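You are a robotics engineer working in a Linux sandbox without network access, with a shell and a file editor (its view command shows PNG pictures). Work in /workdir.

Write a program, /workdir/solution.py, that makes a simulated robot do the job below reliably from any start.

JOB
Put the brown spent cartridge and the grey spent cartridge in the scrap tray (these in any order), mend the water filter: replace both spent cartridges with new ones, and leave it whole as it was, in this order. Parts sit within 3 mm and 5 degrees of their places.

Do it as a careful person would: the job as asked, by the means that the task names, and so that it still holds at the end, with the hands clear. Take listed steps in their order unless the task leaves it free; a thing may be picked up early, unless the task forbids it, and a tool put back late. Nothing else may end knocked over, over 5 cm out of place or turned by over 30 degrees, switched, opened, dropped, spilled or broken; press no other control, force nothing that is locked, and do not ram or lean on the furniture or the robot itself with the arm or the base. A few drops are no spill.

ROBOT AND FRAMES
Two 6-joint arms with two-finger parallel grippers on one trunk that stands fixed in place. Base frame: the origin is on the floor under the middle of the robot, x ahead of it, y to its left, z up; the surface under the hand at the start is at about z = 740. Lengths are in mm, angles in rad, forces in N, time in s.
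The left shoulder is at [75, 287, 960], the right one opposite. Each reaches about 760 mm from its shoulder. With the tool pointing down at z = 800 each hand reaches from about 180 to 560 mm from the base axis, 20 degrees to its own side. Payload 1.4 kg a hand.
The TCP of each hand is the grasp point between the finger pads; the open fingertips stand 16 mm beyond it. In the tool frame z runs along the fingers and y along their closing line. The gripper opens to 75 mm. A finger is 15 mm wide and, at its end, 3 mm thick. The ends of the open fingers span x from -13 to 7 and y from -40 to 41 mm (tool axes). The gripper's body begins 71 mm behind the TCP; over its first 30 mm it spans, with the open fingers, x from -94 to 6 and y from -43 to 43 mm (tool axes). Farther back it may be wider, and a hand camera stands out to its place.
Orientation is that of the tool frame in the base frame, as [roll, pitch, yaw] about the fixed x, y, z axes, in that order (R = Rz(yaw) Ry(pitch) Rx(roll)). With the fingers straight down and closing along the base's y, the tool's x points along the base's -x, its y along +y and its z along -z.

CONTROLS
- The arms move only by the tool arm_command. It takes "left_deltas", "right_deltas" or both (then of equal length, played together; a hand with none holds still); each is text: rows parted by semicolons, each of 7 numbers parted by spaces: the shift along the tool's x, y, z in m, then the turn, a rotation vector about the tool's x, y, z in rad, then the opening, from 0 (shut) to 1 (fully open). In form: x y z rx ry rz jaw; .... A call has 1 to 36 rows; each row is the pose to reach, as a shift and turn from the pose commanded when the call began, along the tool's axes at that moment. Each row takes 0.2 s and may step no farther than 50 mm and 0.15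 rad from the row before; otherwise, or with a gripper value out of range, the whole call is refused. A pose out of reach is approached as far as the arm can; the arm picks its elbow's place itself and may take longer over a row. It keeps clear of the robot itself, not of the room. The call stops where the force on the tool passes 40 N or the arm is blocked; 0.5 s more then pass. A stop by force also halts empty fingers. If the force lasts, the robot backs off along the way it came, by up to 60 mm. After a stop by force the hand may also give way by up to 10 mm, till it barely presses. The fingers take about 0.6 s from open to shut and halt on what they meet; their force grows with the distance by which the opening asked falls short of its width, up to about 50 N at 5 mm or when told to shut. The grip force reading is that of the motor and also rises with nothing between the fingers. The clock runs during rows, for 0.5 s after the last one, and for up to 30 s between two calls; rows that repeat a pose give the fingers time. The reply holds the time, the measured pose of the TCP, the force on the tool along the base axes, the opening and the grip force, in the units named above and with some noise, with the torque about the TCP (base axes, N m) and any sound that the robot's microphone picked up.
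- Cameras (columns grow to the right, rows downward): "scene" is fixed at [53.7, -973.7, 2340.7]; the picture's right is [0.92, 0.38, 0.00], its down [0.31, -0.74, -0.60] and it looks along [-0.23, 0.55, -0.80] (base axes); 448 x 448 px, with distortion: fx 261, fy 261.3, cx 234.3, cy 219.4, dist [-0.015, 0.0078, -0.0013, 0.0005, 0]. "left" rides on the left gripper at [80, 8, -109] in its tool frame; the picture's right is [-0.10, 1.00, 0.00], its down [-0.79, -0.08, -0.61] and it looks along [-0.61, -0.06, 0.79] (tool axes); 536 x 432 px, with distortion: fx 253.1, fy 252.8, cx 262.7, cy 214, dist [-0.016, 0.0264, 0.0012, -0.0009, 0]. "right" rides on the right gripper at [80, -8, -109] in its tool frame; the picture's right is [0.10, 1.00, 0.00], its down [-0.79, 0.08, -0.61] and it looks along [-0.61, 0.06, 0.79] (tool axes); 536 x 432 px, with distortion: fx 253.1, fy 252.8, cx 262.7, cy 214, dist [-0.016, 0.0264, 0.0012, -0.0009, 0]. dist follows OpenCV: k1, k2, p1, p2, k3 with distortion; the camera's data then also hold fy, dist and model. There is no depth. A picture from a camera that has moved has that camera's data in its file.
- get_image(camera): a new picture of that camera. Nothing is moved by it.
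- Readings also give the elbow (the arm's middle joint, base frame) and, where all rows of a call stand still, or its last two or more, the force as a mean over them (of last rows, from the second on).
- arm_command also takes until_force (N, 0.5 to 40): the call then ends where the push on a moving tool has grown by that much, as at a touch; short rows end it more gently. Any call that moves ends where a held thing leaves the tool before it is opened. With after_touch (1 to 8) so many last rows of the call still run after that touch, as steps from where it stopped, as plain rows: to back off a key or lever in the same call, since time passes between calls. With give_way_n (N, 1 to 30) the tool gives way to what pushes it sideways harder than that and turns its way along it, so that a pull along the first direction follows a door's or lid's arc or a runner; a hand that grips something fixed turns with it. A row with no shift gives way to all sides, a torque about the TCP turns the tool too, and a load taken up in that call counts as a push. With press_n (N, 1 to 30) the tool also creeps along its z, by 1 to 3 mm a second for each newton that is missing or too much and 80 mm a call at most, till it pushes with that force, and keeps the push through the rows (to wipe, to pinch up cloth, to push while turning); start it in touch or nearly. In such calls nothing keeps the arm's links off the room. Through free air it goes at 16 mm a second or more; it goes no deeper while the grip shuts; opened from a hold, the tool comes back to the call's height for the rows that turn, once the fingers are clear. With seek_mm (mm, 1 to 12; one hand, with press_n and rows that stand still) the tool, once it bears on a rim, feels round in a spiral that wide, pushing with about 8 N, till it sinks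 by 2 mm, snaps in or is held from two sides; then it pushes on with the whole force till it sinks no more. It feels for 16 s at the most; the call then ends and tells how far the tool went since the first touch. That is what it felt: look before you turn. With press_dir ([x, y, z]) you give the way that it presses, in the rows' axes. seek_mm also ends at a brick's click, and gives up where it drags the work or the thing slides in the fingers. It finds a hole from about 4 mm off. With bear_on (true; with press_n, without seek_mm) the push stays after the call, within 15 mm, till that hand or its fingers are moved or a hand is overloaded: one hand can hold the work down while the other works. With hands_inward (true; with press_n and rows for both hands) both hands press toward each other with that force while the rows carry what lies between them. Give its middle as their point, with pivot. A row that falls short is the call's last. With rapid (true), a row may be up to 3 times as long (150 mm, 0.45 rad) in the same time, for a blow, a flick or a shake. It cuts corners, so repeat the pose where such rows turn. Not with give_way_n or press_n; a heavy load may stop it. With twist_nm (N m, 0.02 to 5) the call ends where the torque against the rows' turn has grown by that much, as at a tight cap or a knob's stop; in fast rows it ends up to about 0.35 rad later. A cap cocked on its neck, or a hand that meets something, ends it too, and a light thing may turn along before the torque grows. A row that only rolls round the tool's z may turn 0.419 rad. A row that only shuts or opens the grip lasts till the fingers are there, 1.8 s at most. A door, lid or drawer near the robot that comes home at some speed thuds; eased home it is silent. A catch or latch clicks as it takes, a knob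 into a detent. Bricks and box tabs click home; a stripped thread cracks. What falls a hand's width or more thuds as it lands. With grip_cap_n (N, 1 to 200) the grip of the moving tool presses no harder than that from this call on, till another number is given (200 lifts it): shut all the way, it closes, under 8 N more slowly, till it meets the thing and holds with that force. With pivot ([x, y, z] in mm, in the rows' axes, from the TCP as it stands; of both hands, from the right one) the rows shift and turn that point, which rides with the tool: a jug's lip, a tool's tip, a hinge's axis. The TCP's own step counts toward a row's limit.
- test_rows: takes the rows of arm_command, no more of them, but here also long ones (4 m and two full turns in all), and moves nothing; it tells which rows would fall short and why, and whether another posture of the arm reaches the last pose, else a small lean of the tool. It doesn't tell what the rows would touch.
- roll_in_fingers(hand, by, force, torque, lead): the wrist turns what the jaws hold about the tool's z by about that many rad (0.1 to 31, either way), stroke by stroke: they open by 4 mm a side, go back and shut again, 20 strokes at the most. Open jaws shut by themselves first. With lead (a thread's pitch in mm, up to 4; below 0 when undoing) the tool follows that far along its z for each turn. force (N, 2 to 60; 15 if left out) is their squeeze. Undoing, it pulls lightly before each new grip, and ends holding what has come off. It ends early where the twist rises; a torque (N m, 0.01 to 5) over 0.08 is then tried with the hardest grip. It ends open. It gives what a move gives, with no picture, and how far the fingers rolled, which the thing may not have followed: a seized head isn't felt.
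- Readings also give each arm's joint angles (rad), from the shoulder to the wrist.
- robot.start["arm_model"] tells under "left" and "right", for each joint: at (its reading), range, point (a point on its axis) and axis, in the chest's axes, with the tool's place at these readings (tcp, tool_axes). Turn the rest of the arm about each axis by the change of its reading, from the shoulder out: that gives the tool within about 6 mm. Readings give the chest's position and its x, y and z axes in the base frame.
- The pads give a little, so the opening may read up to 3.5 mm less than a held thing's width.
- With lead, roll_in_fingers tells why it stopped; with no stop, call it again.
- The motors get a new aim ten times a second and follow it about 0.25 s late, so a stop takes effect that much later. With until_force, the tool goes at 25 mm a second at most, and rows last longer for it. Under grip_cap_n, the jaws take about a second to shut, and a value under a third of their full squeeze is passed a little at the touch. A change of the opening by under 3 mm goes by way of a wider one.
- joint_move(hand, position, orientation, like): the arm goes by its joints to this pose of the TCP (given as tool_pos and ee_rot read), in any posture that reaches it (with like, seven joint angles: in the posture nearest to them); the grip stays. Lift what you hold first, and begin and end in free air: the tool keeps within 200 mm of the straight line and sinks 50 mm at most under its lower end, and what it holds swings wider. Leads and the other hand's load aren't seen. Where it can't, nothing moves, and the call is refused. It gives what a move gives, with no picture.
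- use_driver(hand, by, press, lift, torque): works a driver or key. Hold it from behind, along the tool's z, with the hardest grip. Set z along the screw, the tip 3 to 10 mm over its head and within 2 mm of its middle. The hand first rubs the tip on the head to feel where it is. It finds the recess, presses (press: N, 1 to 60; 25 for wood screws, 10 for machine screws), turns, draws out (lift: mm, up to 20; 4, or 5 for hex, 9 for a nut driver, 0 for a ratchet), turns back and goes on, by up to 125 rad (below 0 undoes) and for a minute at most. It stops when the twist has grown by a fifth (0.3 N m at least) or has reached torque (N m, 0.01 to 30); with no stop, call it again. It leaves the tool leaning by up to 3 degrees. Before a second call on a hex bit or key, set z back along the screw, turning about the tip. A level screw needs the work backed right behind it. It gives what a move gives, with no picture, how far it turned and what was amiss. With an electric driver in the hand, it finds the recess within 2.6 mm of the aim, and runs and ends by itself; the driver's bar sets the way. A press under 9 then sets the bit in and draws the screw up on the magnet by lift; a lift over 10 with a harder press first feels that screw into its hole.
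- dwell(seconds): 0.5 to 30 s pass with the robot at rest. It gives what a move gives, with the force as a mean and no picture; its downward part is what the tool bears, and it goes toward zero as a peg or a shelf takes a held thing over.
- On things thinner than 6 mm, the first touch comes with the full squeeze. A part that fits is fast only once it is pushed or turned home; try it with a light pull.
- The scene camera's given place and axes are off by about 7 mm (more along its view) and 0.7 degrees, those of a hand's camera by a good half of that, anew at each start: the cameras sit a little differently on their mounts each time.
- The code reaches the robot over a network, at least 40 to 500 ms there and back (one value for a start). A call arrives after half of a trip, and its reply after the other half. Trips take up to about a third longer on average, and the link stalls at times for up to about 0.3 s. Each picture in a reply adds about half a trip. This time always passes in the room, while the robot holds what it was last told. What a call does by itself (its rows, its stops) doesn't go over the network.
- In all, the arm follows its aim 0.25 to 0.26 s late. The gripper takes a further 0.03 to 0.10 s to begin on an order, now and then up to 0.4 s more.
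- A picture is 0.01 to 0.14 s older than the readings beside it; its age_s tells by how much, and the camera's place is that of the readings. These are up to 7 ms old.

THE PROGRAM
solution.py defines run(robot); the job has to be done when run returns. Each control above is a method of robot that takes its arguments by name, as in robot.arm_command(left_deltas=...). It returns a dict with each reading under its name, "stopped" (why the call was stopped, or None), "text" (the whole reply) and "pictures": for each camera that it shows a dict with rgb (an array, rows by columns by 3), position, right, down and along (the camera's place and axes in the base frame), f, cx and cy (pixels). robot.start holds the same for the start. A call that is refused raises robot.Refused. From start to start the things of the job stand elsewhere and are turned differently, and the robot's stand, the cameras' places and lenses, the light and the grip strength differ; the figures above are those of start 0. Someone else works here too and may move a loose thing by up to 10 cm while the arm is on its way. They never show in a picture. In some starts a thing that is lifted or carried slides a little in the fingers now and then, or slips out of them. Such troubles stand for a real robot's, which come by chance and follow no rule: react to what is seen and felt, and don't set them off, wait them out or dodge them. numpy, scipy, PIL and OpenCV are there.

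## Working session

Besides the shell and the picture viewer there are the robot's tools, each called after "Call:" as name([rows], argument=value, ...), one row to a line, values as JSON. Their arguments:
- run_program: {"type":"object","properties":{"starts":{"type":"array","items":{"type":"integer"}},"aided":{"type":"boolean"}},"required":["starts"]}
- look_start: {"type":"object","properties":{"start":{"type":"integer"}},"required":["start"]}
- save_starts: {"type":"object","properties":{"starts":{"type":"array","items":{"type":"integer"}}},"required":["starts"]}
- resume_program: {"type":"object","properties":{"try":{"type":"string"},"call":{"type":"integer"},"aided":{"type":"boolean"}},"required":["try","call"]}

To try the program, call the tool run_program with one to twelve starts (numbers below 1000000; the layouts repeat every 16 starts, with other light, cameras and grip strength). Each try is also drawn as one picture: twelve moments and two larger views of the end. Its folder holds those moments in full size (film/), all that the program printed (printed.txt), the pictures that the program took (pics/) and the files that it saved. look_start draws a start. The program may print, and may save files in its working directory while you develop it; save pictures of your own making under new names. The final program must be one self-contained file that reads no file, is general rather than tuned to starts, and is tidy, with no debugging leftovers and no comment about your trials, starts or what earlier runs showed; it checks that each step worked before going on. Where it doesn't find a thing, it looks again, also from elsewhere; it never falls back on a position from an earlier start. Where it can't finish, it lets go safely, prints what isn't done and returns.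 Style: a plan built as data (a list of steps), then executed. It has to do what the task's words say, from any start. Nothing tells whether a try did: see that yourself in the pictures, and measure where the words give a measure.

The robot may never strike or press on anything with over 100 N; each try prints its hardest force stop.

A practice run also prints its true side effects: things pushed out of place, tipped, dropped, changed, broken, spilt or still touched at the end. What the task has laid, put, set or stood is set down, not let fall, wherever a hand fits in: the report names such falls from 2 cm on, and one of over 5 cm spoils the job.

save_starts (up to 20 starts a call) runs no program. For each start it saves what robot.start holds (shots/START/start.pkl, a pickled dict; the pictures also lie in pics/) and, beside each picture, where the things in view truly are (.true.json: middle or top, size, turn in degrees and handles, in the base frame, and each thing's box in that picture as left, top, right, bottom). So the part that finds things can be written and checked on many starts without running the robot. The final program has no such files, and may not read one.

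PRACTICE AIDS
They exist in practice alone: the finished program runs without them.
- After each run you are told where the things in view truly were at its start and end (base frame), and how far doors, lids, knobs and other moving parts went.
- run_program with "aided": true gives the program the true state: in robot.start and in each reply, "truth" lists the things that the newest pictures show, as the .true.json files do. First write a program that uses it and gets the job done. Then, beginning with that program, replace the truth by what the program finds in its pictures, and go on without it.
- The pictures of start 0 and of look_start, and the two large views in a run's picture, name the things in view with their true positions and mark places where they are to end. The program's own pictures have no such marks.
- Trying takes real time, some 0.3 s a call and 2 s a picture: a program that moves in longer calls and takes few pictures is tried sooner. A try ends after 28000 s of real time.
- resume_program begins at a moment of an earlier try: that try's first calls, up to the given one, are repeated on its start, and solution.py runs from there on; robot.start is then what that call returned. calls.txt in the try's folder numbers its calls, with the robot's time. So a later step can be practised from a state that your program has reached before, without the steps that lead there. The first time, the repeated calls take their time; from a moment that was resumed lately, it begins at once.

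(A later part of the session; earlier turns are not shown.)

Call:
run_program(starts=[69,70,71,72,73,74,75,76,77,81], aided=true)

```text
start 69: the program ran to its end; ended at 1055 s after 473 calls; force stops 0; side effects: none; picture: runs/045_start69/film.png
truly, at the start (base frame, mm): spent cartridge middle [414.0, -17.0, 828.0], turned -49.0 degrees; scrap tray top [378.0, 223.0, 744.0], turned -45.0 degrees; spent cartridge middle [473.0, -84.0, 828.0], turned -49.0 degrees; filter jug middle [453.0, -57.0, 811.0], turned -49.0 degrees; new cartridge middle [512.0, 116.0, 783.0], turned 103.0 degrees; new cartridge middle [673.0, -160.0, 783.0], turned -29.0 degrees; jug lid middle [437.0, -39.0, 894.0], turned -49.0 degrees; scrap tray middle [378.0, 223.0, 755.0], turned -45.0 degrees
truly, at the end (base frame, mm): spent cartridge middle [436.0, 238.0, 787.0], turned -105.0 degrees; spent cartridge middle [367.0, 166.0, 787.0], turned -75.0 degrees; filter jug middle [454.0, -57.0, 811.0], turned -49.0 degrees; jug lid middle [437.0, -39.0, 894.0], turned -49.0 degrees; scrap tray middle [376.0, 224.0, 755.0], turned -44.0 degrees
practice drop
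practice drop
practice drop

start 70: the program ran to its end; ended at 1034 s after 426 calls; force stops 0; side effects: none; picture: runs/045_start70/film.png
truly, at the start (base frame, mm): spent cartridge middle [489.0, -160.0, 828.0], turned -40.0 degrees; scrap tray top [378.0, 223.0, 744.0], turned -45.0 degrees; filter jug middle [534.0, -194.0, 811.0], turned -40.0 degrees; new cartridge middle [579.0, -35.0, 783.0], turned 130.0 degrees; new cartridge middle [473.0, 53.0, 783.0], turned 51.0 degrees; jug lid middle [515.0, -178.0, 894.0], turned -40.0 degrees; scrap tray middle [378.0, 223.0, 755.0], turned -45.0 degrees
truly, at the end (base frame, mm): spent cartridge middle [320.0, 209.0, 787.0], turned 46.0 degrees; spent cartridge middle [393.0, 187.0, 787.0], turned 45.0 degrees; filter jug middle [537.0, -192.0, 811.0], turned -40.0 degrees; new cartridge middle [561.0, -216.0, 828.0], turned -40.0 degrees; new cartridge middle [492.0, -157.0, 828.0], turned -42.0 degrees; jug lid middle [518.0, -176.0, 894.0], turned -40.0 degrees; scrap tray middle [378.0, 223.0, 755.0], turned -45.0 degrees
practice drop
practice drop
the second new has moved
practice drop

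start 71: the program ran to its end; ended at 923 s after 432 calls; force stops 0; side effects: none; picture: runs/045_start71/film.png
truly, at the start (base frame, mm): spent cartridge middle [444.0, -74.0, 828.0], turned -66.0 degrees; scrap tray top [308.0, 294.0, 744.0], turned -45.0 degrees; spent cartridge middle [481.0, -157.0, 828.0], turned -66.0 degrees; filter jug middle [470.0, -125.0, 811.0], turned -66.0 degrees; new cartridge middle [492.0, 92.0, 783.0], turned -19.0 degrees; new cartridge middle [681.0, -83.0, 783.0], turned 156.0 degrees; jug lid middle [460.0, -102.0, 894.0], turned -66.0 degrees; scrap tray middle [308.0, 294.0, 755.0], turned -45.0 degrees
truly, at the end (base frame, mm): spent cartridge middle [365.0, 305.0, 787.0], turned -90.0 degrees; scrap tray top [308.0, 293.0, 744.0], turned -45.0 degrees; spent cartridge middle [293.0, 232.0, 787.0], turned -29.0 degrees; filter jug middle [468.0, -129.0, 811.0], turned -64.0 degrees; jug lid middle [457.0, -107.0, 894.0], turned -64.0 degrees; scrap tray middle [308.0, 293.0, 755.0], turned -45.0 degrees
practice drop
practice drop
practice drop
the second new did not go home

start 72: the program ran to its end; ended at 755 s after 354 calls; force stops 0; side effects: none; picture: runs/045_start72/film.png
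truly, at the start (base frame, mm): spent cartridge middle [406.0, -65.0, 828.0], turned -38.0 degrees; scrap tray top [308.0, 294.0, 744.0], turned -45.0 degrees; spent cartridge middle [477.0, -120.0, 828.0], turned -38.0 degrees; filter jug middle [453.0, -97.0, 811.0], turned -38.0 degrees; new cartridge middle [546.0, 48.0, 783.0], turned 69.0 degrees; new cartridge middle [678.0, 44.0, 783.0], turned 130.0 degrees; jug lid middle [433.0, -82.0, 894.0], turned -38.0 degrees; scrap tray middle [308.0, 294.0, 755.0], turned -45.0 degrees
truly, at the end (base frame, mm): spent cartridge middle [365.0, 306.0, 787.0], turned -90.0 degrees; spent cartridge middle [300.0, 237.0, 787.0], turned 61.0 degrees; filter jug middle [451.0, -99.0, 811.0], turned -36.0 degrees; jug lid middle [431.0, -84.0, 894.0], turned -37.0 degrees; scrap tray middle [308.0, 293.0, 755.0], turned -45.0 degrees
practice drop
practice drop
practice drop

start 73: the program ran to its end; ended at 932 s after 446 calls; force stops 0; side effects: none; picture: runs/045_start73/film.png
truly, at the start (base frame, mm): spent cartridge middle [448.0, -120.0, 828.0], turned -59.0 degrees; scrap tray top [378.0, 223.0, 744.0], turned -45.0 degrees; spent cartridge middle [494.0, -198.0, 828.0], turned -59.0 degrees; filter jug middle [480.0, -168.0, 811.0], turned -59.0 degrees; new cartridge middle [527.0, 53.0, 783.0], turned 146.0 degrees; new cartridge middle [600.0, -67.0, 783.0], turned 137.0 degrees; jug lid middle [467.0, -146.0, 894.0], turned -59.0 degrees; scrap tray middle [378.0, 223.0, 755.0], turned -45.0 degrees
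truly, at the end (base frame, mm): spent cartridge middle [433.0, 236.0, 787.0], turned -90.0 degrees; spent cartridge middle [365.0, 160.0, 787.0], turned 16.0 degrees; filter jug middle [480.0, -168.0, 811.0], turned -59.0 degrees; new cartridge middle [448.0, -120.0, 828.0], turned -59.0 degrees; new cartridge middle [494.0, -198.0, 828.0], turned -59.0 degrees; jug lid middle [467.0, -146.0, 894.0], turned -60.0 degrees; scrap tray middle [378.0, 223.0, 755.0], turned -45.0 degrees
practice drop
practice drop
practice drop
the second new has moved

start 74: the program ran to its end; ended at 446 s after 220 calls; force stops 0; side effects: none; picture: runs/045_start74/film.png
truly, at the start (base frame, mm): spent cartridge middle [483.0, 79.0, 828.0], turned -144.0 degrees; scrap tray top [718.0, 117.0, 744.0], turned -135.0 degrees; spent cartridge middle [411.0, 26.0, 828.0], turned -144.0 degrees; filter jug middle [439.0, 43.0, 811.0], turned -144.0 degrees; new cartridge middle [598.0, -13.0, 783.0], turned 108.0 degrees; new cartridge middle [360.0, -339.0, 783.0], turned -77.0 degrees; jug lid middle [459.0, 58.0, 894.0], turned -144.0 degrees
truly, at the end (base frame, mm): spent cartridge middle [725.0, 153.0, 787.0], turned -106.0 degrees; spent cartridge middle [251.0, -286.0, 783.0], turned 66.0 degrees; filter jug middle [439.0, 43.0, 811.0], turned -144.0 degrees; new cartridge middle [598.0, -13.0, 783.0], turned 108.0 degrees; new cartridge middle [360.0, -339.0, 783.0], turned -77.0 degrees
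practice drop
the tray is nowhere to be seen
the tray is nowhere to be seen
RuntimeError: repeats

start 75: the program ran to its end; ended at 838 s after 386 calls; force stops 0; side effects: none; picture: runs/045_start75/film.png
truly, at the start (base frame, mm): scrap tray top [308.0, 364.0, 744.0], turned -45.0 degrees; filter jug middle [405.0, 8.0, 811.0], turned -52.0 degrees; new cartridge middle [649.0, -81.0, 783.0], turned -72.0 degrees; new cartridge middle [583.0, 86.0, 783.0], turned -109.0 degrees; jug lid middle [390.0, 27.0, 894.0], turned -52.0 degrees; scrap tray middle [308.0, 364.0, 755.0], turned -45.0 degrees
truly, at the end (base frame, mm): spent cartridge middle [293.0, 307.0, 787.0], turned -90.0 degrees; filter jug middle [405.0, 7.0, 811.0], turned -52.0 degrees; jug lid middle [390.0, 27.0, 894.0], turned -52.0 degrees; scrap tray middle [308.0, 364.0, 755.0], turned -45.0 degrees
practice drop
practice drop
practice drop

start 76: the program ran to its end; ended at 491 s after 181 calls; force stops 0; side effects: none; picture: runs/045_start76/film.png
truly, at the start (base frame, mm): spent cartridge middle [440.0, -181.0, 828.0], turned -89.0 degrees; scrap tray top [575.0, 240.0, 744.0], turned -90.0 degrees; spent cartridge middle [441.0, -271.0, 828.0], turned -89.0 degrees; filter jug middle [443.0, -237.0, 811.0], turned -89.0 degrees; new cartridge middle [627.0, 77.0, 783.0], turned 176.0 degrees; new cartridge middle [542.0, -34.0, 783.0], turned -89.0 degrees; jug lid middle [443.0, -213.0, 894.0], turned -89.0 degrees; scrap tray middle [575.0, 240.0, 755.0], turned -90.0 degrees
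truly, at the end (base frame, mm): spent cartridge middle [440.0, -181.0, 828.0], turned -89.0 degrees; scrap tray top [575.0, 240.0, 744.0], turned -90.0 degrees; spent cartridge middle [441.0, -271.0, 828.0], turned -89.0 degrees; filter jug middle [443.0, -237.0, 811.0], turned -89.0 degrees; new cartridge middle [627.0, 77.0, 783.0], turned 176.0 degrees; new cartridge middle [542.0, -34.0, 783.0], turned -89.0 degrees; jug lid middle [659.0, -345.0, 758.0], turned -92.0 degrees
practice drop
RuntimeError: repeats

start 77: the program ran to its end; ended at 991 s after 417 calls; force stops 0; side effects: none; picture: runs/045_start77/film.png
truly, at the start (base frame, mm): scrap tray top [308.0, 294.0, 744.0], turned -45.0 degrees; filter jug middle [412.0, -32.0, 811.0], turned -19.0 degrees; new cartridge middle [464.0, 173.0, 783.0], turned 33.0 degrees; new cartridge middle [714.0, -30.0, 783.0], turned -120.0 degrees; jug lid middle [389.0, -23.0, 894.0], turned -19.0 degrees; scrap tray middle [308.0, 294.0, 755.0], turned -45.0 degrees; leaflet middle [657.0, 269.0, 873.0], turned -43.0 degrees
truly, at the end (base frame, mm): spent cartridge middle [361.0, 306.0, 787.0], turned -91.0 degrees; spent cartridge middle [294.0, 234.0, 787.0], turned 59.0 degrees; filter jug middle [413.0, -32.0, 811.0], turned -19.0 degrees; new cartridge middle [358.0, -15.0, 828.0], turned -19.0 degrees; new cartridge middle [443.0, -45.0, 828.0], turned -19.0 degrees; jug lid middle [389.0, -24.0, 894.0], turned -19.0 degrees; scrap tray middle [305.0, 297.0, 755.0], turned -46.0 degrees
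practice drop
practice drop
stopped in row 8 (left hand): the held thing left the tool; the commanded p
practice drop

start 81: the program ran to its end; ended at 961 s after 411 calls; force stops 0; side effects: none; picture: runs/045_start81/film.png
truly, at the start (base frame, mm): spent cartridge middle [451.0, 85.0, 828.0], turned -131.0 degrees; scrap tray top [718.0, 46.0, 744.0], turned -135.0 degrees; spent cartridge middle [393.0, 17.0, 828.0], turned -131.0 degrees; filter jug middle [416.0, 40.0, 811.0], turned -131.0 degrees; new cartridge middle [482.0, -89.0, 783.0], turned -77.0 degrees; new cartridge middle [446.0, -238.0, 783.0], turned 112.0 degrees; jug lid middle [432.0, 59.0, 894.0], turned -131.0 degrees
truly, at the end (base frame, mm): spent cartridge middle [656.0, 61.0, 787.0], turned -136.0 degrees; spent cartridge middle [730.0, 83.0, 787.0], turned -106.0 degrees; filter jug middle [415.0, 40.0, 811.0], turned -131.0 degrees; new cartridge middle [391.0, 18.0, 828.0], turned -131.0 degrees; new cartridge middle [450.0, 86.0, 828.0], turned -131.0 degrees; jug lid middle [431.0, 59.0, 894.0], turned -132.0 degrees
practice drop
practice drop
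the right arm has no clear way
the first new has moved
practice drop
```

```bash
cd /workdir && ls && ls -d */045_* 045_* 2>/dev/null | head -20; cat n.sh s.sh build.sh; wc -l src/*.py
```

```text
build.sh
dev
n.sh
pics
runs
s.sh
shots
solution.py
src
start0
runs/045_start69
runs/045_start70
runs/045_start71
runs/045_start72
runs/045_start73
runs/045_start74
runs/045_start75
runs/045_start76
runs/045_start77
runs/045_start81
#!/bin/bash
# n.sh run from to [grep pattern]
awk -v a=$2 -v b=$3 '{i=substr($1,2)+0; if(i>=a&&i<=b)print}' /workdir/runs/$1/notes.txt | sed 's/  */ /g; s/\[ /[/g; s/ \]/]/g' | grep -E "${4:-.}" | cut -c1-170
#!/bin/bash
/workdir/n.sh $1 ${2:-0} ${3:-9999} "DROP|MAKEOUT [TF]|TROUBLE|PICK|PLACE|HEARD" | grep -v "searched\|practice" | sed 's/ cartridge//; s/MAKEOUT /M/; s/ t=.*//; s/ STOPPED None//; s/ lean 0$//; s/ \[0. 0. 135.\]//; s/HEARD //; s/PICK/^/; s/PLACE/v/; s/ left / L /; s/ right / R /; s/tilt /t/; s/head /h/' | cut -c1-64 | tr '\n' ';'; echo
#!/bin/bash
# build.sh [dev [extra.py]]
cd /workdir
python3 - "$@" <<'P'
import sys,glob
s="\n\n".join(open(f).read().rstrip("\n")+"\n" for f in sorted(glob.glob("src/p*.py")))
if len(sys.argv)>1:
    for f in sys.argv[2:]: s+="\n\n"+open(f).read()
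    s+=open("dev/hook.py").read()
open("solution.py","w").write(s)
import dis,builtins,types
code=compile(s,"solution.py","exec"); g={"__name__":"__main__"}; exec(code,g)
def walk(c):
    for i in dis.get_instructions(c):
        if i.opname=="LOAD_GLOBAL" and i.argval not in g and not hasattr(builtins,i.argval): print("UNDEFINED",i.argval,c.co_name)
    for k in c.co_consts:
        if isinstance(k,types.CodeType): walk(k)
walk(code)
P
  163 src/p1_geometry.py
  246 src/p2_shapes.py
  338 src/p3_vision.py
  176 src/p4_arm.py
  426 src/p5_world.py
  231 src/p6_planning.py
  361 src/p7_skills.py
   62 src/p8_plan.py
 2003 total
```

```bash
cd /workdir && ./build.sh && cat src/p1_geometry.py src/p2_shapes.py
```

```text
"""Replace both spent cartridges of a water filter jug.

The hand cameras find the parts by their outlines, and every sighting also corrects the
model of the arm that carried the camera. The job is a list of steps (see build_plan). Each
step names a part and its goal; hand, grip and any stop on the table in between are chosen
from what is seen at that moment. Lengths are in mm, angles in rad.
"""
from contextlib import suppress
from dataclasses import dataclass
from functools import cached_property
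from itertools import cycle, islice
from operator import itemgetter

import cv2
import numpy as np
from numpy.linalg import inv, norm
from scipy import ndimage
from scipy.sparse.csgraph import dijkstra
from scipy.spatial.transform import Rotation

# ---------------------------------------------------------------- poses

X, Y, Z = range(3)


def shift(x=0.0, y=0.0, z=0.0):
    """Translation as a 4x4 matrix; arrays give a stack of them."""
    offset = np.stack(np.broadcast_arrays(x, y, z), -1)
    pose = np.tile(np.eye(4), offset.shape[:-1] + (1, 1))
    pose[..., :3, 3] = offset
    return pose


def turn(axis, angle):
    """Rotation about X, Y or Z as a 4x4 matrix; an array gives a stack of them."""
    pose = np.tile(np.eye(4), np.shape(angle) + (1, 1))
    i, j = (axis + 1) % 3, (axis + 2) % 3
    pose[..., i, i] = pose[..., j, j] = np.cos(angle)
    pose[..., j, i] = np.sin(angle)
    pose[..., i, j] = -np.sin(angle)
    return pose


def twist(vector):
    """The pose with this shift and rotation vector."""
    pose = shift(*vector[:3])
    pose[:3, :3] = cv2.Rodrigues(np.array(vector[3:], float))[0]
    return pose


def untwist(pose):
    return np.r_[pose[:3, 3], Rotation.from_matrix(pose[:3, :3]).as_rotvec()]


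def apply(pose, points):
    """Points (n, 3) carried by a pose, or by each of a stack of poses."""
    return points @ np.swapaxes(pose[..., :3, :3], -1, -2) + pose[..., None, :3, 3]


def heading(pose):
    return np.arctan2(pose[..., 1, 0], pose[..., 0, 0])


def lean(pose):
    return np.arccos(np.clip(pose[..., 2, 2], -1, 1))


def near(pose, other, distance, angle):
    difference = untwist(inv(other) @ pose)
    return norm(difference[:3]) <= distance and norm(difference[3:]) <= angle


def unit(vectors):
    return vectors / (norm(vectors, axis=-1, keepdims=True) + 1e-12)


def lattice(*axes):
    """Every combination of the given values, one a row."""
    return np.stack(np.meshgrid(*axes, indexing="ij"), -1).reshape(-1, len(axes)).astype(float)


def jacobian(function, size, step=1e-5):
    """Derivative of a vector function at zero."""
    centre = function(np.zeros(size))
    return np.stack([(function(nudge) - centre) / step for nudge in step * np.eye(size)], -1)


def distance_to(boxes, points):
    """From each point to the nearest box (pose of its middle, half sizes); negative inside."""
    nearest = np.full(points.shape[:-1], np.inf)
    for pose, half in boxes:
        beyond = np.abs((points - pose[:3, 3]) @ pose[:3, :3]) - half
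        distance = norm(np.maximum(beyond, 0), axis=-1) + np.minimum(beyond.max(-1), 0)
        nearest = np.minimum(nearest, distance)
    return nearest


def in_sight(eye, points, boxes):
    """Whether the line from the eye to within 5 mm of each point passes all the boxes."""
    length = norm(points - eye, axis=-1)
    free = np.ones(length.shape, bool)
    for pose, half in boxes:
        start, way = (eye - pose[:3, 3]) @ pose[:3, :3], unit(points - eye) @ pose[:3, :3] + 1e-9
        one, other = (-half - start) / way, (half - start) / way
        enter, leave = np.minimum(one, other).max(-1), np.maximum(one, other).min(-1)
        free &= np.maximum(enter, 0) > np.minimum(leave, length - 5)
    return free


# ---------------------------------------------------------------- arm geometry
# Joints: swing, shoulder, elbow, wrist pitch, wrist yaw, roll; signed alike for both arms.

SIDES = {"left": 1.0, "right": -1.0}
ARM_BASE = np.array([60.0, 300.0, 960.0])
SHOULDER_OFFSET, UPPER_ARM, WRIST_LINK = 20.0, 264.0, 74.0
FOREARM, FOREARM_KINK = np.hypot(245.0, 60.0), np.arctan2(60.0, 245.0)
WRIST_TO_TOOL = turn(Y, np.pi / 2) @ shift(44.0, 0.0, 166.3)
WRIST_MOTOR = np.array([[0.0, 0.0, 62.0]])     # stands out from the wrist's end at the hand
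JOINTS_LOW = np.array([-1.9, -1.0, 0.33, -1.5, -1.5, -2.02])
JOINTS_HIGH = np.array([1.9, 2.0, 2.7, 1.51, 1.5, 2.02])


def arm_frames(side, joints):
    """Frames of the elbow, the wrist's two ends and the tool."""
    swing, shoulder, elbow, pitch, yaw, roll = np.moveaxis(np.asarray(joints, float), -1, 0)
    at_elbow = (shift(*ARM_BASE * [1, side, 1]) @ turn(Z, swing) @ shift(SHOULDER_OFFSET)
                @ turn(Y, shoulder) @ shift(z=UPPER_ARM))
    at_wrist = at_elbow @ turn(Y, elbow - np.pi / 2 - FOREARM_KINK) @ shift(FOREARM)
    at_hand = at_wrist @ turn(Y, pitch + FOREARM_KINK) @ shift(WRIST_LINK)
    return at_elbow, at_wrist, at_hand, at_hand @ turn(Z, yaw) @ turn(X, roll) @ WRIST_TO_TOOL


def tool_pose(side, joints):
    return arm_frames(side, joints)[-1]


def solve_joints(side, tool):
    """Joint angles for a tool pose. Beyond reach the elbow comes out straight, past its limit."""
    flange = tool @ inv(WRIST_TO_TOOL)
    x, y, z = np.moveaxis(flange[..., :3, 3] - ARM_BASE * [1, side, 1], -1, 0)
    swing = np.arctan2(y, x)
    local = turn(Z, -swing) @ flange
    dip = np.arctan2(-local[..., 2, 0], local[..., 0, 0])
    out = np.hypot(x, y) - SHOULDER_OFFSET - WRIST_LINK * np.cos(dip)
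    up = z + WRIST_LINK * np.sin(dip)
    bend = np.arccos(np.clip((out ** 2 + up ** 2 - UPPER_ARM ** 2 - FOREARM ** 2)
                             / (2 * UPPER_ARM * FOREARM), -1, 1))
    shoulder = np.arctan2(out, up) - np.arctan2(FOREARM * np.sin(bend),
                                                UPPER_ARM + FOREARM * np.cos(bend))
    elbow = bend + FOREARM_KINK
    return np.stack([swing, shoulder, elbow, dip - shoulder - elbow + np.pi / 2,
                     np.arcsin(np.clip(local[..., 1, 0], -1, 1)),
                     np.arctan2(-local[..., 1, 2], local[..., 1, 1])], -1)


def gripper_balls(*openings):
    """Fingers at each opening, body and camera as balls (x, y, z, radius) in the tool frame."""
    finger = np.array([[0, 2, 10, 7], [-7, 2, -3, 11], [-2, 4, -22, 10], [-22, 2, -22, 11],
                       [-10, 8, -52, 17], [-35, 6, -48, 17], [-58, 8, -53, 17], [-80, 10, -56, 19]])
    fingers = np.vstack([finger + [0, opening / 2, 0, 0] for opening in openings])
    body = lattice([-14, -44, -74], [-30, 30], [-86], [23])
    rear = [[-44, 0, -125, 36], [-44, 0, -170, 44], [35, 0, -115, 15], [84, 0, -115, 27]]
    return np.vstack([fingers, fingers * [1, -1, 1, 1], body, rear])
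# ---------------------------------------------------------------- shapes of the parts
# Each part's frame lies under its middle, z up. The jug's x points to its handle, the
# lid's x away from its arrow. A cartridge's rib and the sockets' notches point along -y.

TABLE = 740.0
RIM_HEIGHT = 142.0
LID_SEAT = shift(z=135.0)
SOCKETS = (shift(-32.5, 0.0, 45.0), shift(57.5, 0.0, 45.0))
TRAY_FLOOR = 4.0
SHEET_LEAN = 0.47


def slab(half_x, half_y, radius, z, x=0.0):
    """Corner points of a level rounded rectangle."""
    angle = (np.linspace(0, np.pi / 2, 7) + np.arange(4)[:, None] * np.pi / 2).ravel()
    sign = np.repeat([[1, 1], [-1, 1], [-1, -1], [1, -1]], 7, axis=0)
    return np.c_[x + sign[:, 0] * (half_x - radius) + radius * np.cos(angle),
                 sign[:, 1] * (half_y - radius) + radius * np.sin(angle), np.full(28, z)]


def disc(radius, z):
    angle = np.linspace(0, 2 * np.pi, 40, endpoint=False)
    return np.c_[radius * np.cos(angle), radius * np.sin(angle), np.full(40, z)]


def on_sheet(points):
    """Points (across, up) of the leaning instruction sheet, in the frame of its foot."""
    across, up = np.asarray(points, float).T
    return np.c_[across, up * np.sin(SHEET_LEAN), up * np.cos(SHEET_LEAN)]


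def box(x, y, z, frame=np.eye(4)):
    """A box from its three ranges, as (pose of its middle, half sizes)."""
    low, high = np.array([x, y, z], float).T
    return frame @ shift(*(low + high) / 2), (high - low) / 2


def blueness(rgb):
    return np.log((rgb[..., 2] + 12) / (rgb[..., 0] + 12))


def redness(rgb):
    return np.log((rgb[..., 0] + 12) / (rgb[..., 1] + 12))


def coolness(rgb):
    return blueness(rgb) - 2 * redness(rgb)


def brightness(rgb):
    return np.log(rgb.mean(-1) + 10)


# How strongly the colours inside and outside of an outline speak for it; 1 is just enough.
CONTRASTS = {
    "blue": lambda inside, outside: (blueness(inside) - blueness(outside)) / 0.2,
    "pale": lambda inside, outside: (blueness(outside) - blueness(inside)) / 0.2,
    "red": lambda inside, outside: (redness(inside) - redness(outside)) / 0.25,
    "light": lambda inside, outside: (brightness(inside) - brightness(outside)) / 0.05,
    "dark": lambda inside, outside: (brightness(outside) - brightness(inside)) / 0.05,
    "black": lambda inside, outside: (brightness(outside) - brightness(inside)) / 0.3,
    "any": lambda inside, outside: norm(np.log((inside + 20) / (outside + 20)), axis=-1) / 0.16,
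}


@dataclass(eq=False)
class Piece:
    """A convex piece of a part, the kind of edge it shows and the pieces that blot it out."""
    corners: np.ndarray
    edge: str = None
    blotted_by: tuple = ()


@dataclass(eq=False)
class Shape:
    pieces: dict
    colour: str
    stencil: np.ndarray     # rows of x, y, z, weight: where the colour is to be, and not to be
    boxes: list             # the part as an obstacle
    centre: float           # height of the middle of what the cameras see of it
    balls: np.ndarray = None    # the part as a load: rows of x, y, z, radius
    grips: tuple = ()

    @property
    def face(self):
        """Points all over what the cameras see of the part."""
        return self.stencil[self.stencil[:, 3] > 0, :3]

    @cached_property
    def corners(self):
        return np.vstack([piece.corners for piece in self.pieces.values()])

    @cached_property
    def radius(self):
        return norm(self.corners - [0, 0, self.centre], axis=1).max()

    def from_back_to_front(self, eye):
        """The pieces, which are listed from the bottom up, as they hide each other from an eye."""
        names = list(self.pieces)[::1 if eye[2] > self.centre else -1]
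        if "rib" in names:
            names.remove("rib")
            names.insert(names.index("body") + (eye[1] < -25), "rib")
        return [self.pieces[name] for name in names]

    @property
    def marks(self):
        """The pieces that tell which way the part is turned."""
        return [piece for name, piece in self.pieces.items() if name in ("pointer", "rib")]


@dataclass
class Grip:
    tool: np.ndarray        # in the part's frame
    width: float
    cost: float

    @property
    def opening(self):
        return min(self.width + 30, 75.0)

    def drawn_back(self):
        return Grip(self.tool @ shift(z=-30), self.width, self.cost)


def grips_on_bar(middle, length, thickness, tilts):
    """Grips on a tab or knob that runs along x: across it, along it, or a little askew."""
    grips = []
    for quarter, askew, tilt in lattice(range(4), [0, -0.3, 0.3], np.radians(tilts)):
        angle = quarter * np.pi / 2 + askew
        tool = shift(*middle) @ turn(Z, angle) @ turn(Y, np.pi - tilt) @ shift(z=-6)
        width = length * abs(np.sin(angle)) + thickness * abs(np.cos(angle))
        grips.append(Grip(tool, width, 1.5 * (quarter % 2) + 20 * abs(askew) + 2 * tilt ** 2))
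    return tuple(grips)


def grips_on_body(pose):
    """Grips round a cartridge that lies on its side at this pose."""
    roll = np.arctan2(-pose[Z, Y], -pose[Z, X])
    grips, tilts = [], np.radians([30, 45, *range(50, 121, 10), 135, 150])
    for tilt, flip, z, aside, askew in lattice(tilts, [0, np.pi], [30, 18, 42],
                                               [0, -0.3, 0.3, -0.55, 0.55], [0, -0.35, 0.35]):
        tool = (shift(z=z) @ turn(Z, roll + aside) @ turn(Y, np.pi - tilt) @ turn(Z, flip + askew)
                @ shift(z=-4 - 9 * abs(aside)))
        grips.append(Grip(tool, 52, 1 + 5 * abs(aside) + 8 * abs(askew) + abs(z - 30) / 10))
    return grips


def stencil(outlines, z, border, step=2.5):
    """Positive weights inside the level outlines and negative ones on a border round them."""
    low, high = np.vstack(outlines).min(0) - border, np.vstack(outlines).max(0) + border
    points = lattice(np.arange(low[0], high[0], step), np.arange(low[1], high[1], step))
    depth = np.max([depth_inside(outline[:, :2], points) for outline in outlines], axis=0)
    weight = np.where(depth > 0, 1.0, -0.5 * (depth > -border))
    return np.c_[points, np.full(len(points), z), weight][weight != 0]


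def depth_inside(polygon, points):
    """How far points lie inside the convex hull of a polygon; negative outside."""
    hull = cv2.convexHull(polygon.astype(np.float32))[:, 0].astype(float)
    along = np.roll(hull, -1, axis=0) - hull
    outward = unit(np.c_[along[:, 1], -along[:, 0]])
    return ((hull * outward).sum(1) - points @ outward.T).min(-1)


def cartridge_shape(colour, top_edge, body_edge):
    layers = {
        "body": [disc(20.5, 0), disc(25, 12), disc(25, 56.5)],
        "rib": [lattice([-4.5, 4.5], [-30, -24], [32, 56.5])],
        "cap": [disc(29, 56.5), disc(29, 60.7), disc(14, 64.5)],
        "pointer": [lattice([-4, 4], [-27], [57, 62.5]), lattice([0], [-34.6], [57, 62.5])],
        "tab": [slab(16, 5.6, 2, 63), slab(16, 5.6, 2, 84.8), slab(14.8, 4.4, 1, 86)],
    }
    pieces = {name: Piece(np.vstack(rings), body_edge if name == "body" else top_edge,
                          tuple(other for other in layers if other != name))
              for name, rings in layers.items()}
    return Shape(pieces, colour, stencil([disc(30, 0)], 59, 12),
                 [box((-26, 26), (-29, 26), (0, 64)), box((-16, 16), (-6, 6), (64, 86))], 60,
                 np.array([[0, 0, 24, 28.0], [0, 0, 56, 32.0]]),
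                 grips_on_bar((0, 0, 79), 32, 11.5, [*range(-50, 61, 10), 75, 90]))


def lid_shape():
    plate = [slab(114 - cut, 59 - cut, 15 - cut, z)
             for cut, z in ((1.7, 6.7), (0, 8.4), (0, 11.3), (1.7, 13))]
    knob = [slab(24.5, 8.3, 3, 13, 5), slab(24.5, 8.3, 3, 35.5, 5), slab(23, 6.8, 1.5, 37, 5)]
    arrow = [[-108.5, 0, 13.3], [-86, 13.3, 13.3], [-86, -13.3, 13.3]]
    pieces = {"plate": Piece(np.vstack(plate), "blue", ("knob",)),
              "knob": Piece(np.vstack(knob), "any"),
              "pointer": Piece(np.array(arrow), "pale", ("knob",))}
    return Shape(pieces, "blue", stencil([plate[1]], 13, 15),
                 [box((-114, 114), (-59, 59), (0, 13)), box((-20, 30), (-9, 9), (13, 37))], 13,
                 lattice(np.linspace(-103, 103, 9), np.linspace(-48, 48, 5), [8], [14]),
                 grips_on_bar((3, 0, 28), 49, 17.5, range(-30, 51, 10)))


def jug_shape():
    outer, inner = slab(97.5, 55, 11, RIM_HEIGHT, 12.5), slab(94.5, 52, 8, RIM_HEIGHT, 12.5)
    points = lattice(np.arange(-100, 125, 1.5), np.arange(-70, 70, 1.5))
    gap = np.abs(depth_inside(outer[:, :2], points) - 1.5)
    weight = (gap < 2) - 0.4 * ((gap > 7) & (gap < 12))
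    boxes = [box((-113, 113), (-58, 58), (0, 100)), box((113, 163), (-10, 10), (20, 135)),
             box((-113, 113), (52, 58), (100, 142)), box((-113, 113), (-58, -52), (100, 142)),
             box((-113, -82), (-58, 58), (100, 142)), box((107, 113), (-58, 58), (100, 142))]
    return Shape({"outer": Piece(outer, "light"), "inner": Piece(inner, "dark")}, "line",
                 np.c_[points, np.full(len(points), RIM_HEIGHT), weight][weight != 0],
                 boxes, RIM_HEIGHT)


def tray_shape():
    top = slab(75, 95, 16, 30)
    boxes = [box((-75, 75), (-95, 95), (0, 3)),
             box((-75, 75), (89, 95), (0, 30)), box((-75, 75), (-95, -89), (0, 30)),
             box((69, 75), (-95, 95), (0, 30)), box((-75, -69), (-95, 95), (0, 30))]
    corners = np.vstack([top, slab(75, 95, 16, 26), slab(70, 90, 13, 0)])
    return Shape({"tray": Piece(corners, "red")}, "red", stencil([top], 28, 15), boxes, 25)


def sheet_shape():
    drawings = [np.array(corners, float) for corners in (
        [[5, 28], [158, 28], [158, 107], [5, 107]],
        [[-157, 130], [-52, 107], [-63, 62], [-172, 88]],
        [[91, 238], [168, 221], [161, 187], [82, 205]])]
    points = lattice(np.arange(-200, 200, 2.5), [16, 40, 72, 96, 120, 160, 212])
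    blue = np.max([depth_inside(drawing, points) for drawing in drawings], axis=0) > 0
    boxes = [box((-215, 215), (-5, 10), (0, 302), turn(X, -SHEET_LEAN)),
             box((-215, 215), (60, 200), (0, 100)), box((-900, 900), (290, 400), (0, 900))]
    return Shape({number: Piece(on_sheet(drawing), "blue") for number, drawing in
                  enumerate(drawings)},
                 "blue", np.c_[on_sheet(points), np.where(blue, 1.0, -0.4)], boxes, 90)


NEW_CARTRIDGE = cartridge_shape("blue", "blue", None)
SPENT_CARTRIDGE = cartridge_shape("dull", "any", "any")
LID, JUG, TRAY, SHEET = lid_shape(), jug_shape(), tray_shape(), sheet_shape()
JUG_HANDLE = lattice([113, 163], [-9, 9], [20, 135])
TRUNK = [box((-120, 150), (-430, 430), (790, 900)), box((-90, 90), (-90, 90), (0, 790)),
         box((-70, 70), (-60, 60), (900, 1700)),
         box((10, 120), (250, 350), (900, 1010)), box((10, 120), (-350, -250), (900, 1010))]
# The outline of a finger in its hand camera, from the outer root over the tip to the inner
# root (tool frame, y from the pad), and the hull that holds the whole finger with a margin.
FINGER_OUTLINE = np.array([[7.5, 21.5, -50], [7.4, 13.3, -30], [5.4, 6.8, -8], [7.3, 3.5, 4],
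                           [6.1, 2.1, 16], [5.3, 0, 16], [-6.5, 0, 16], [-19.8, 0, 0],
                           [-32.3, 0, -20], [-40, 0, -31]])
FINGER_HULL = np.vstack([FINGER_OUTLINE, [[8, 26, -75], [8, 0, -75], [-70, 0, -70]]])
```

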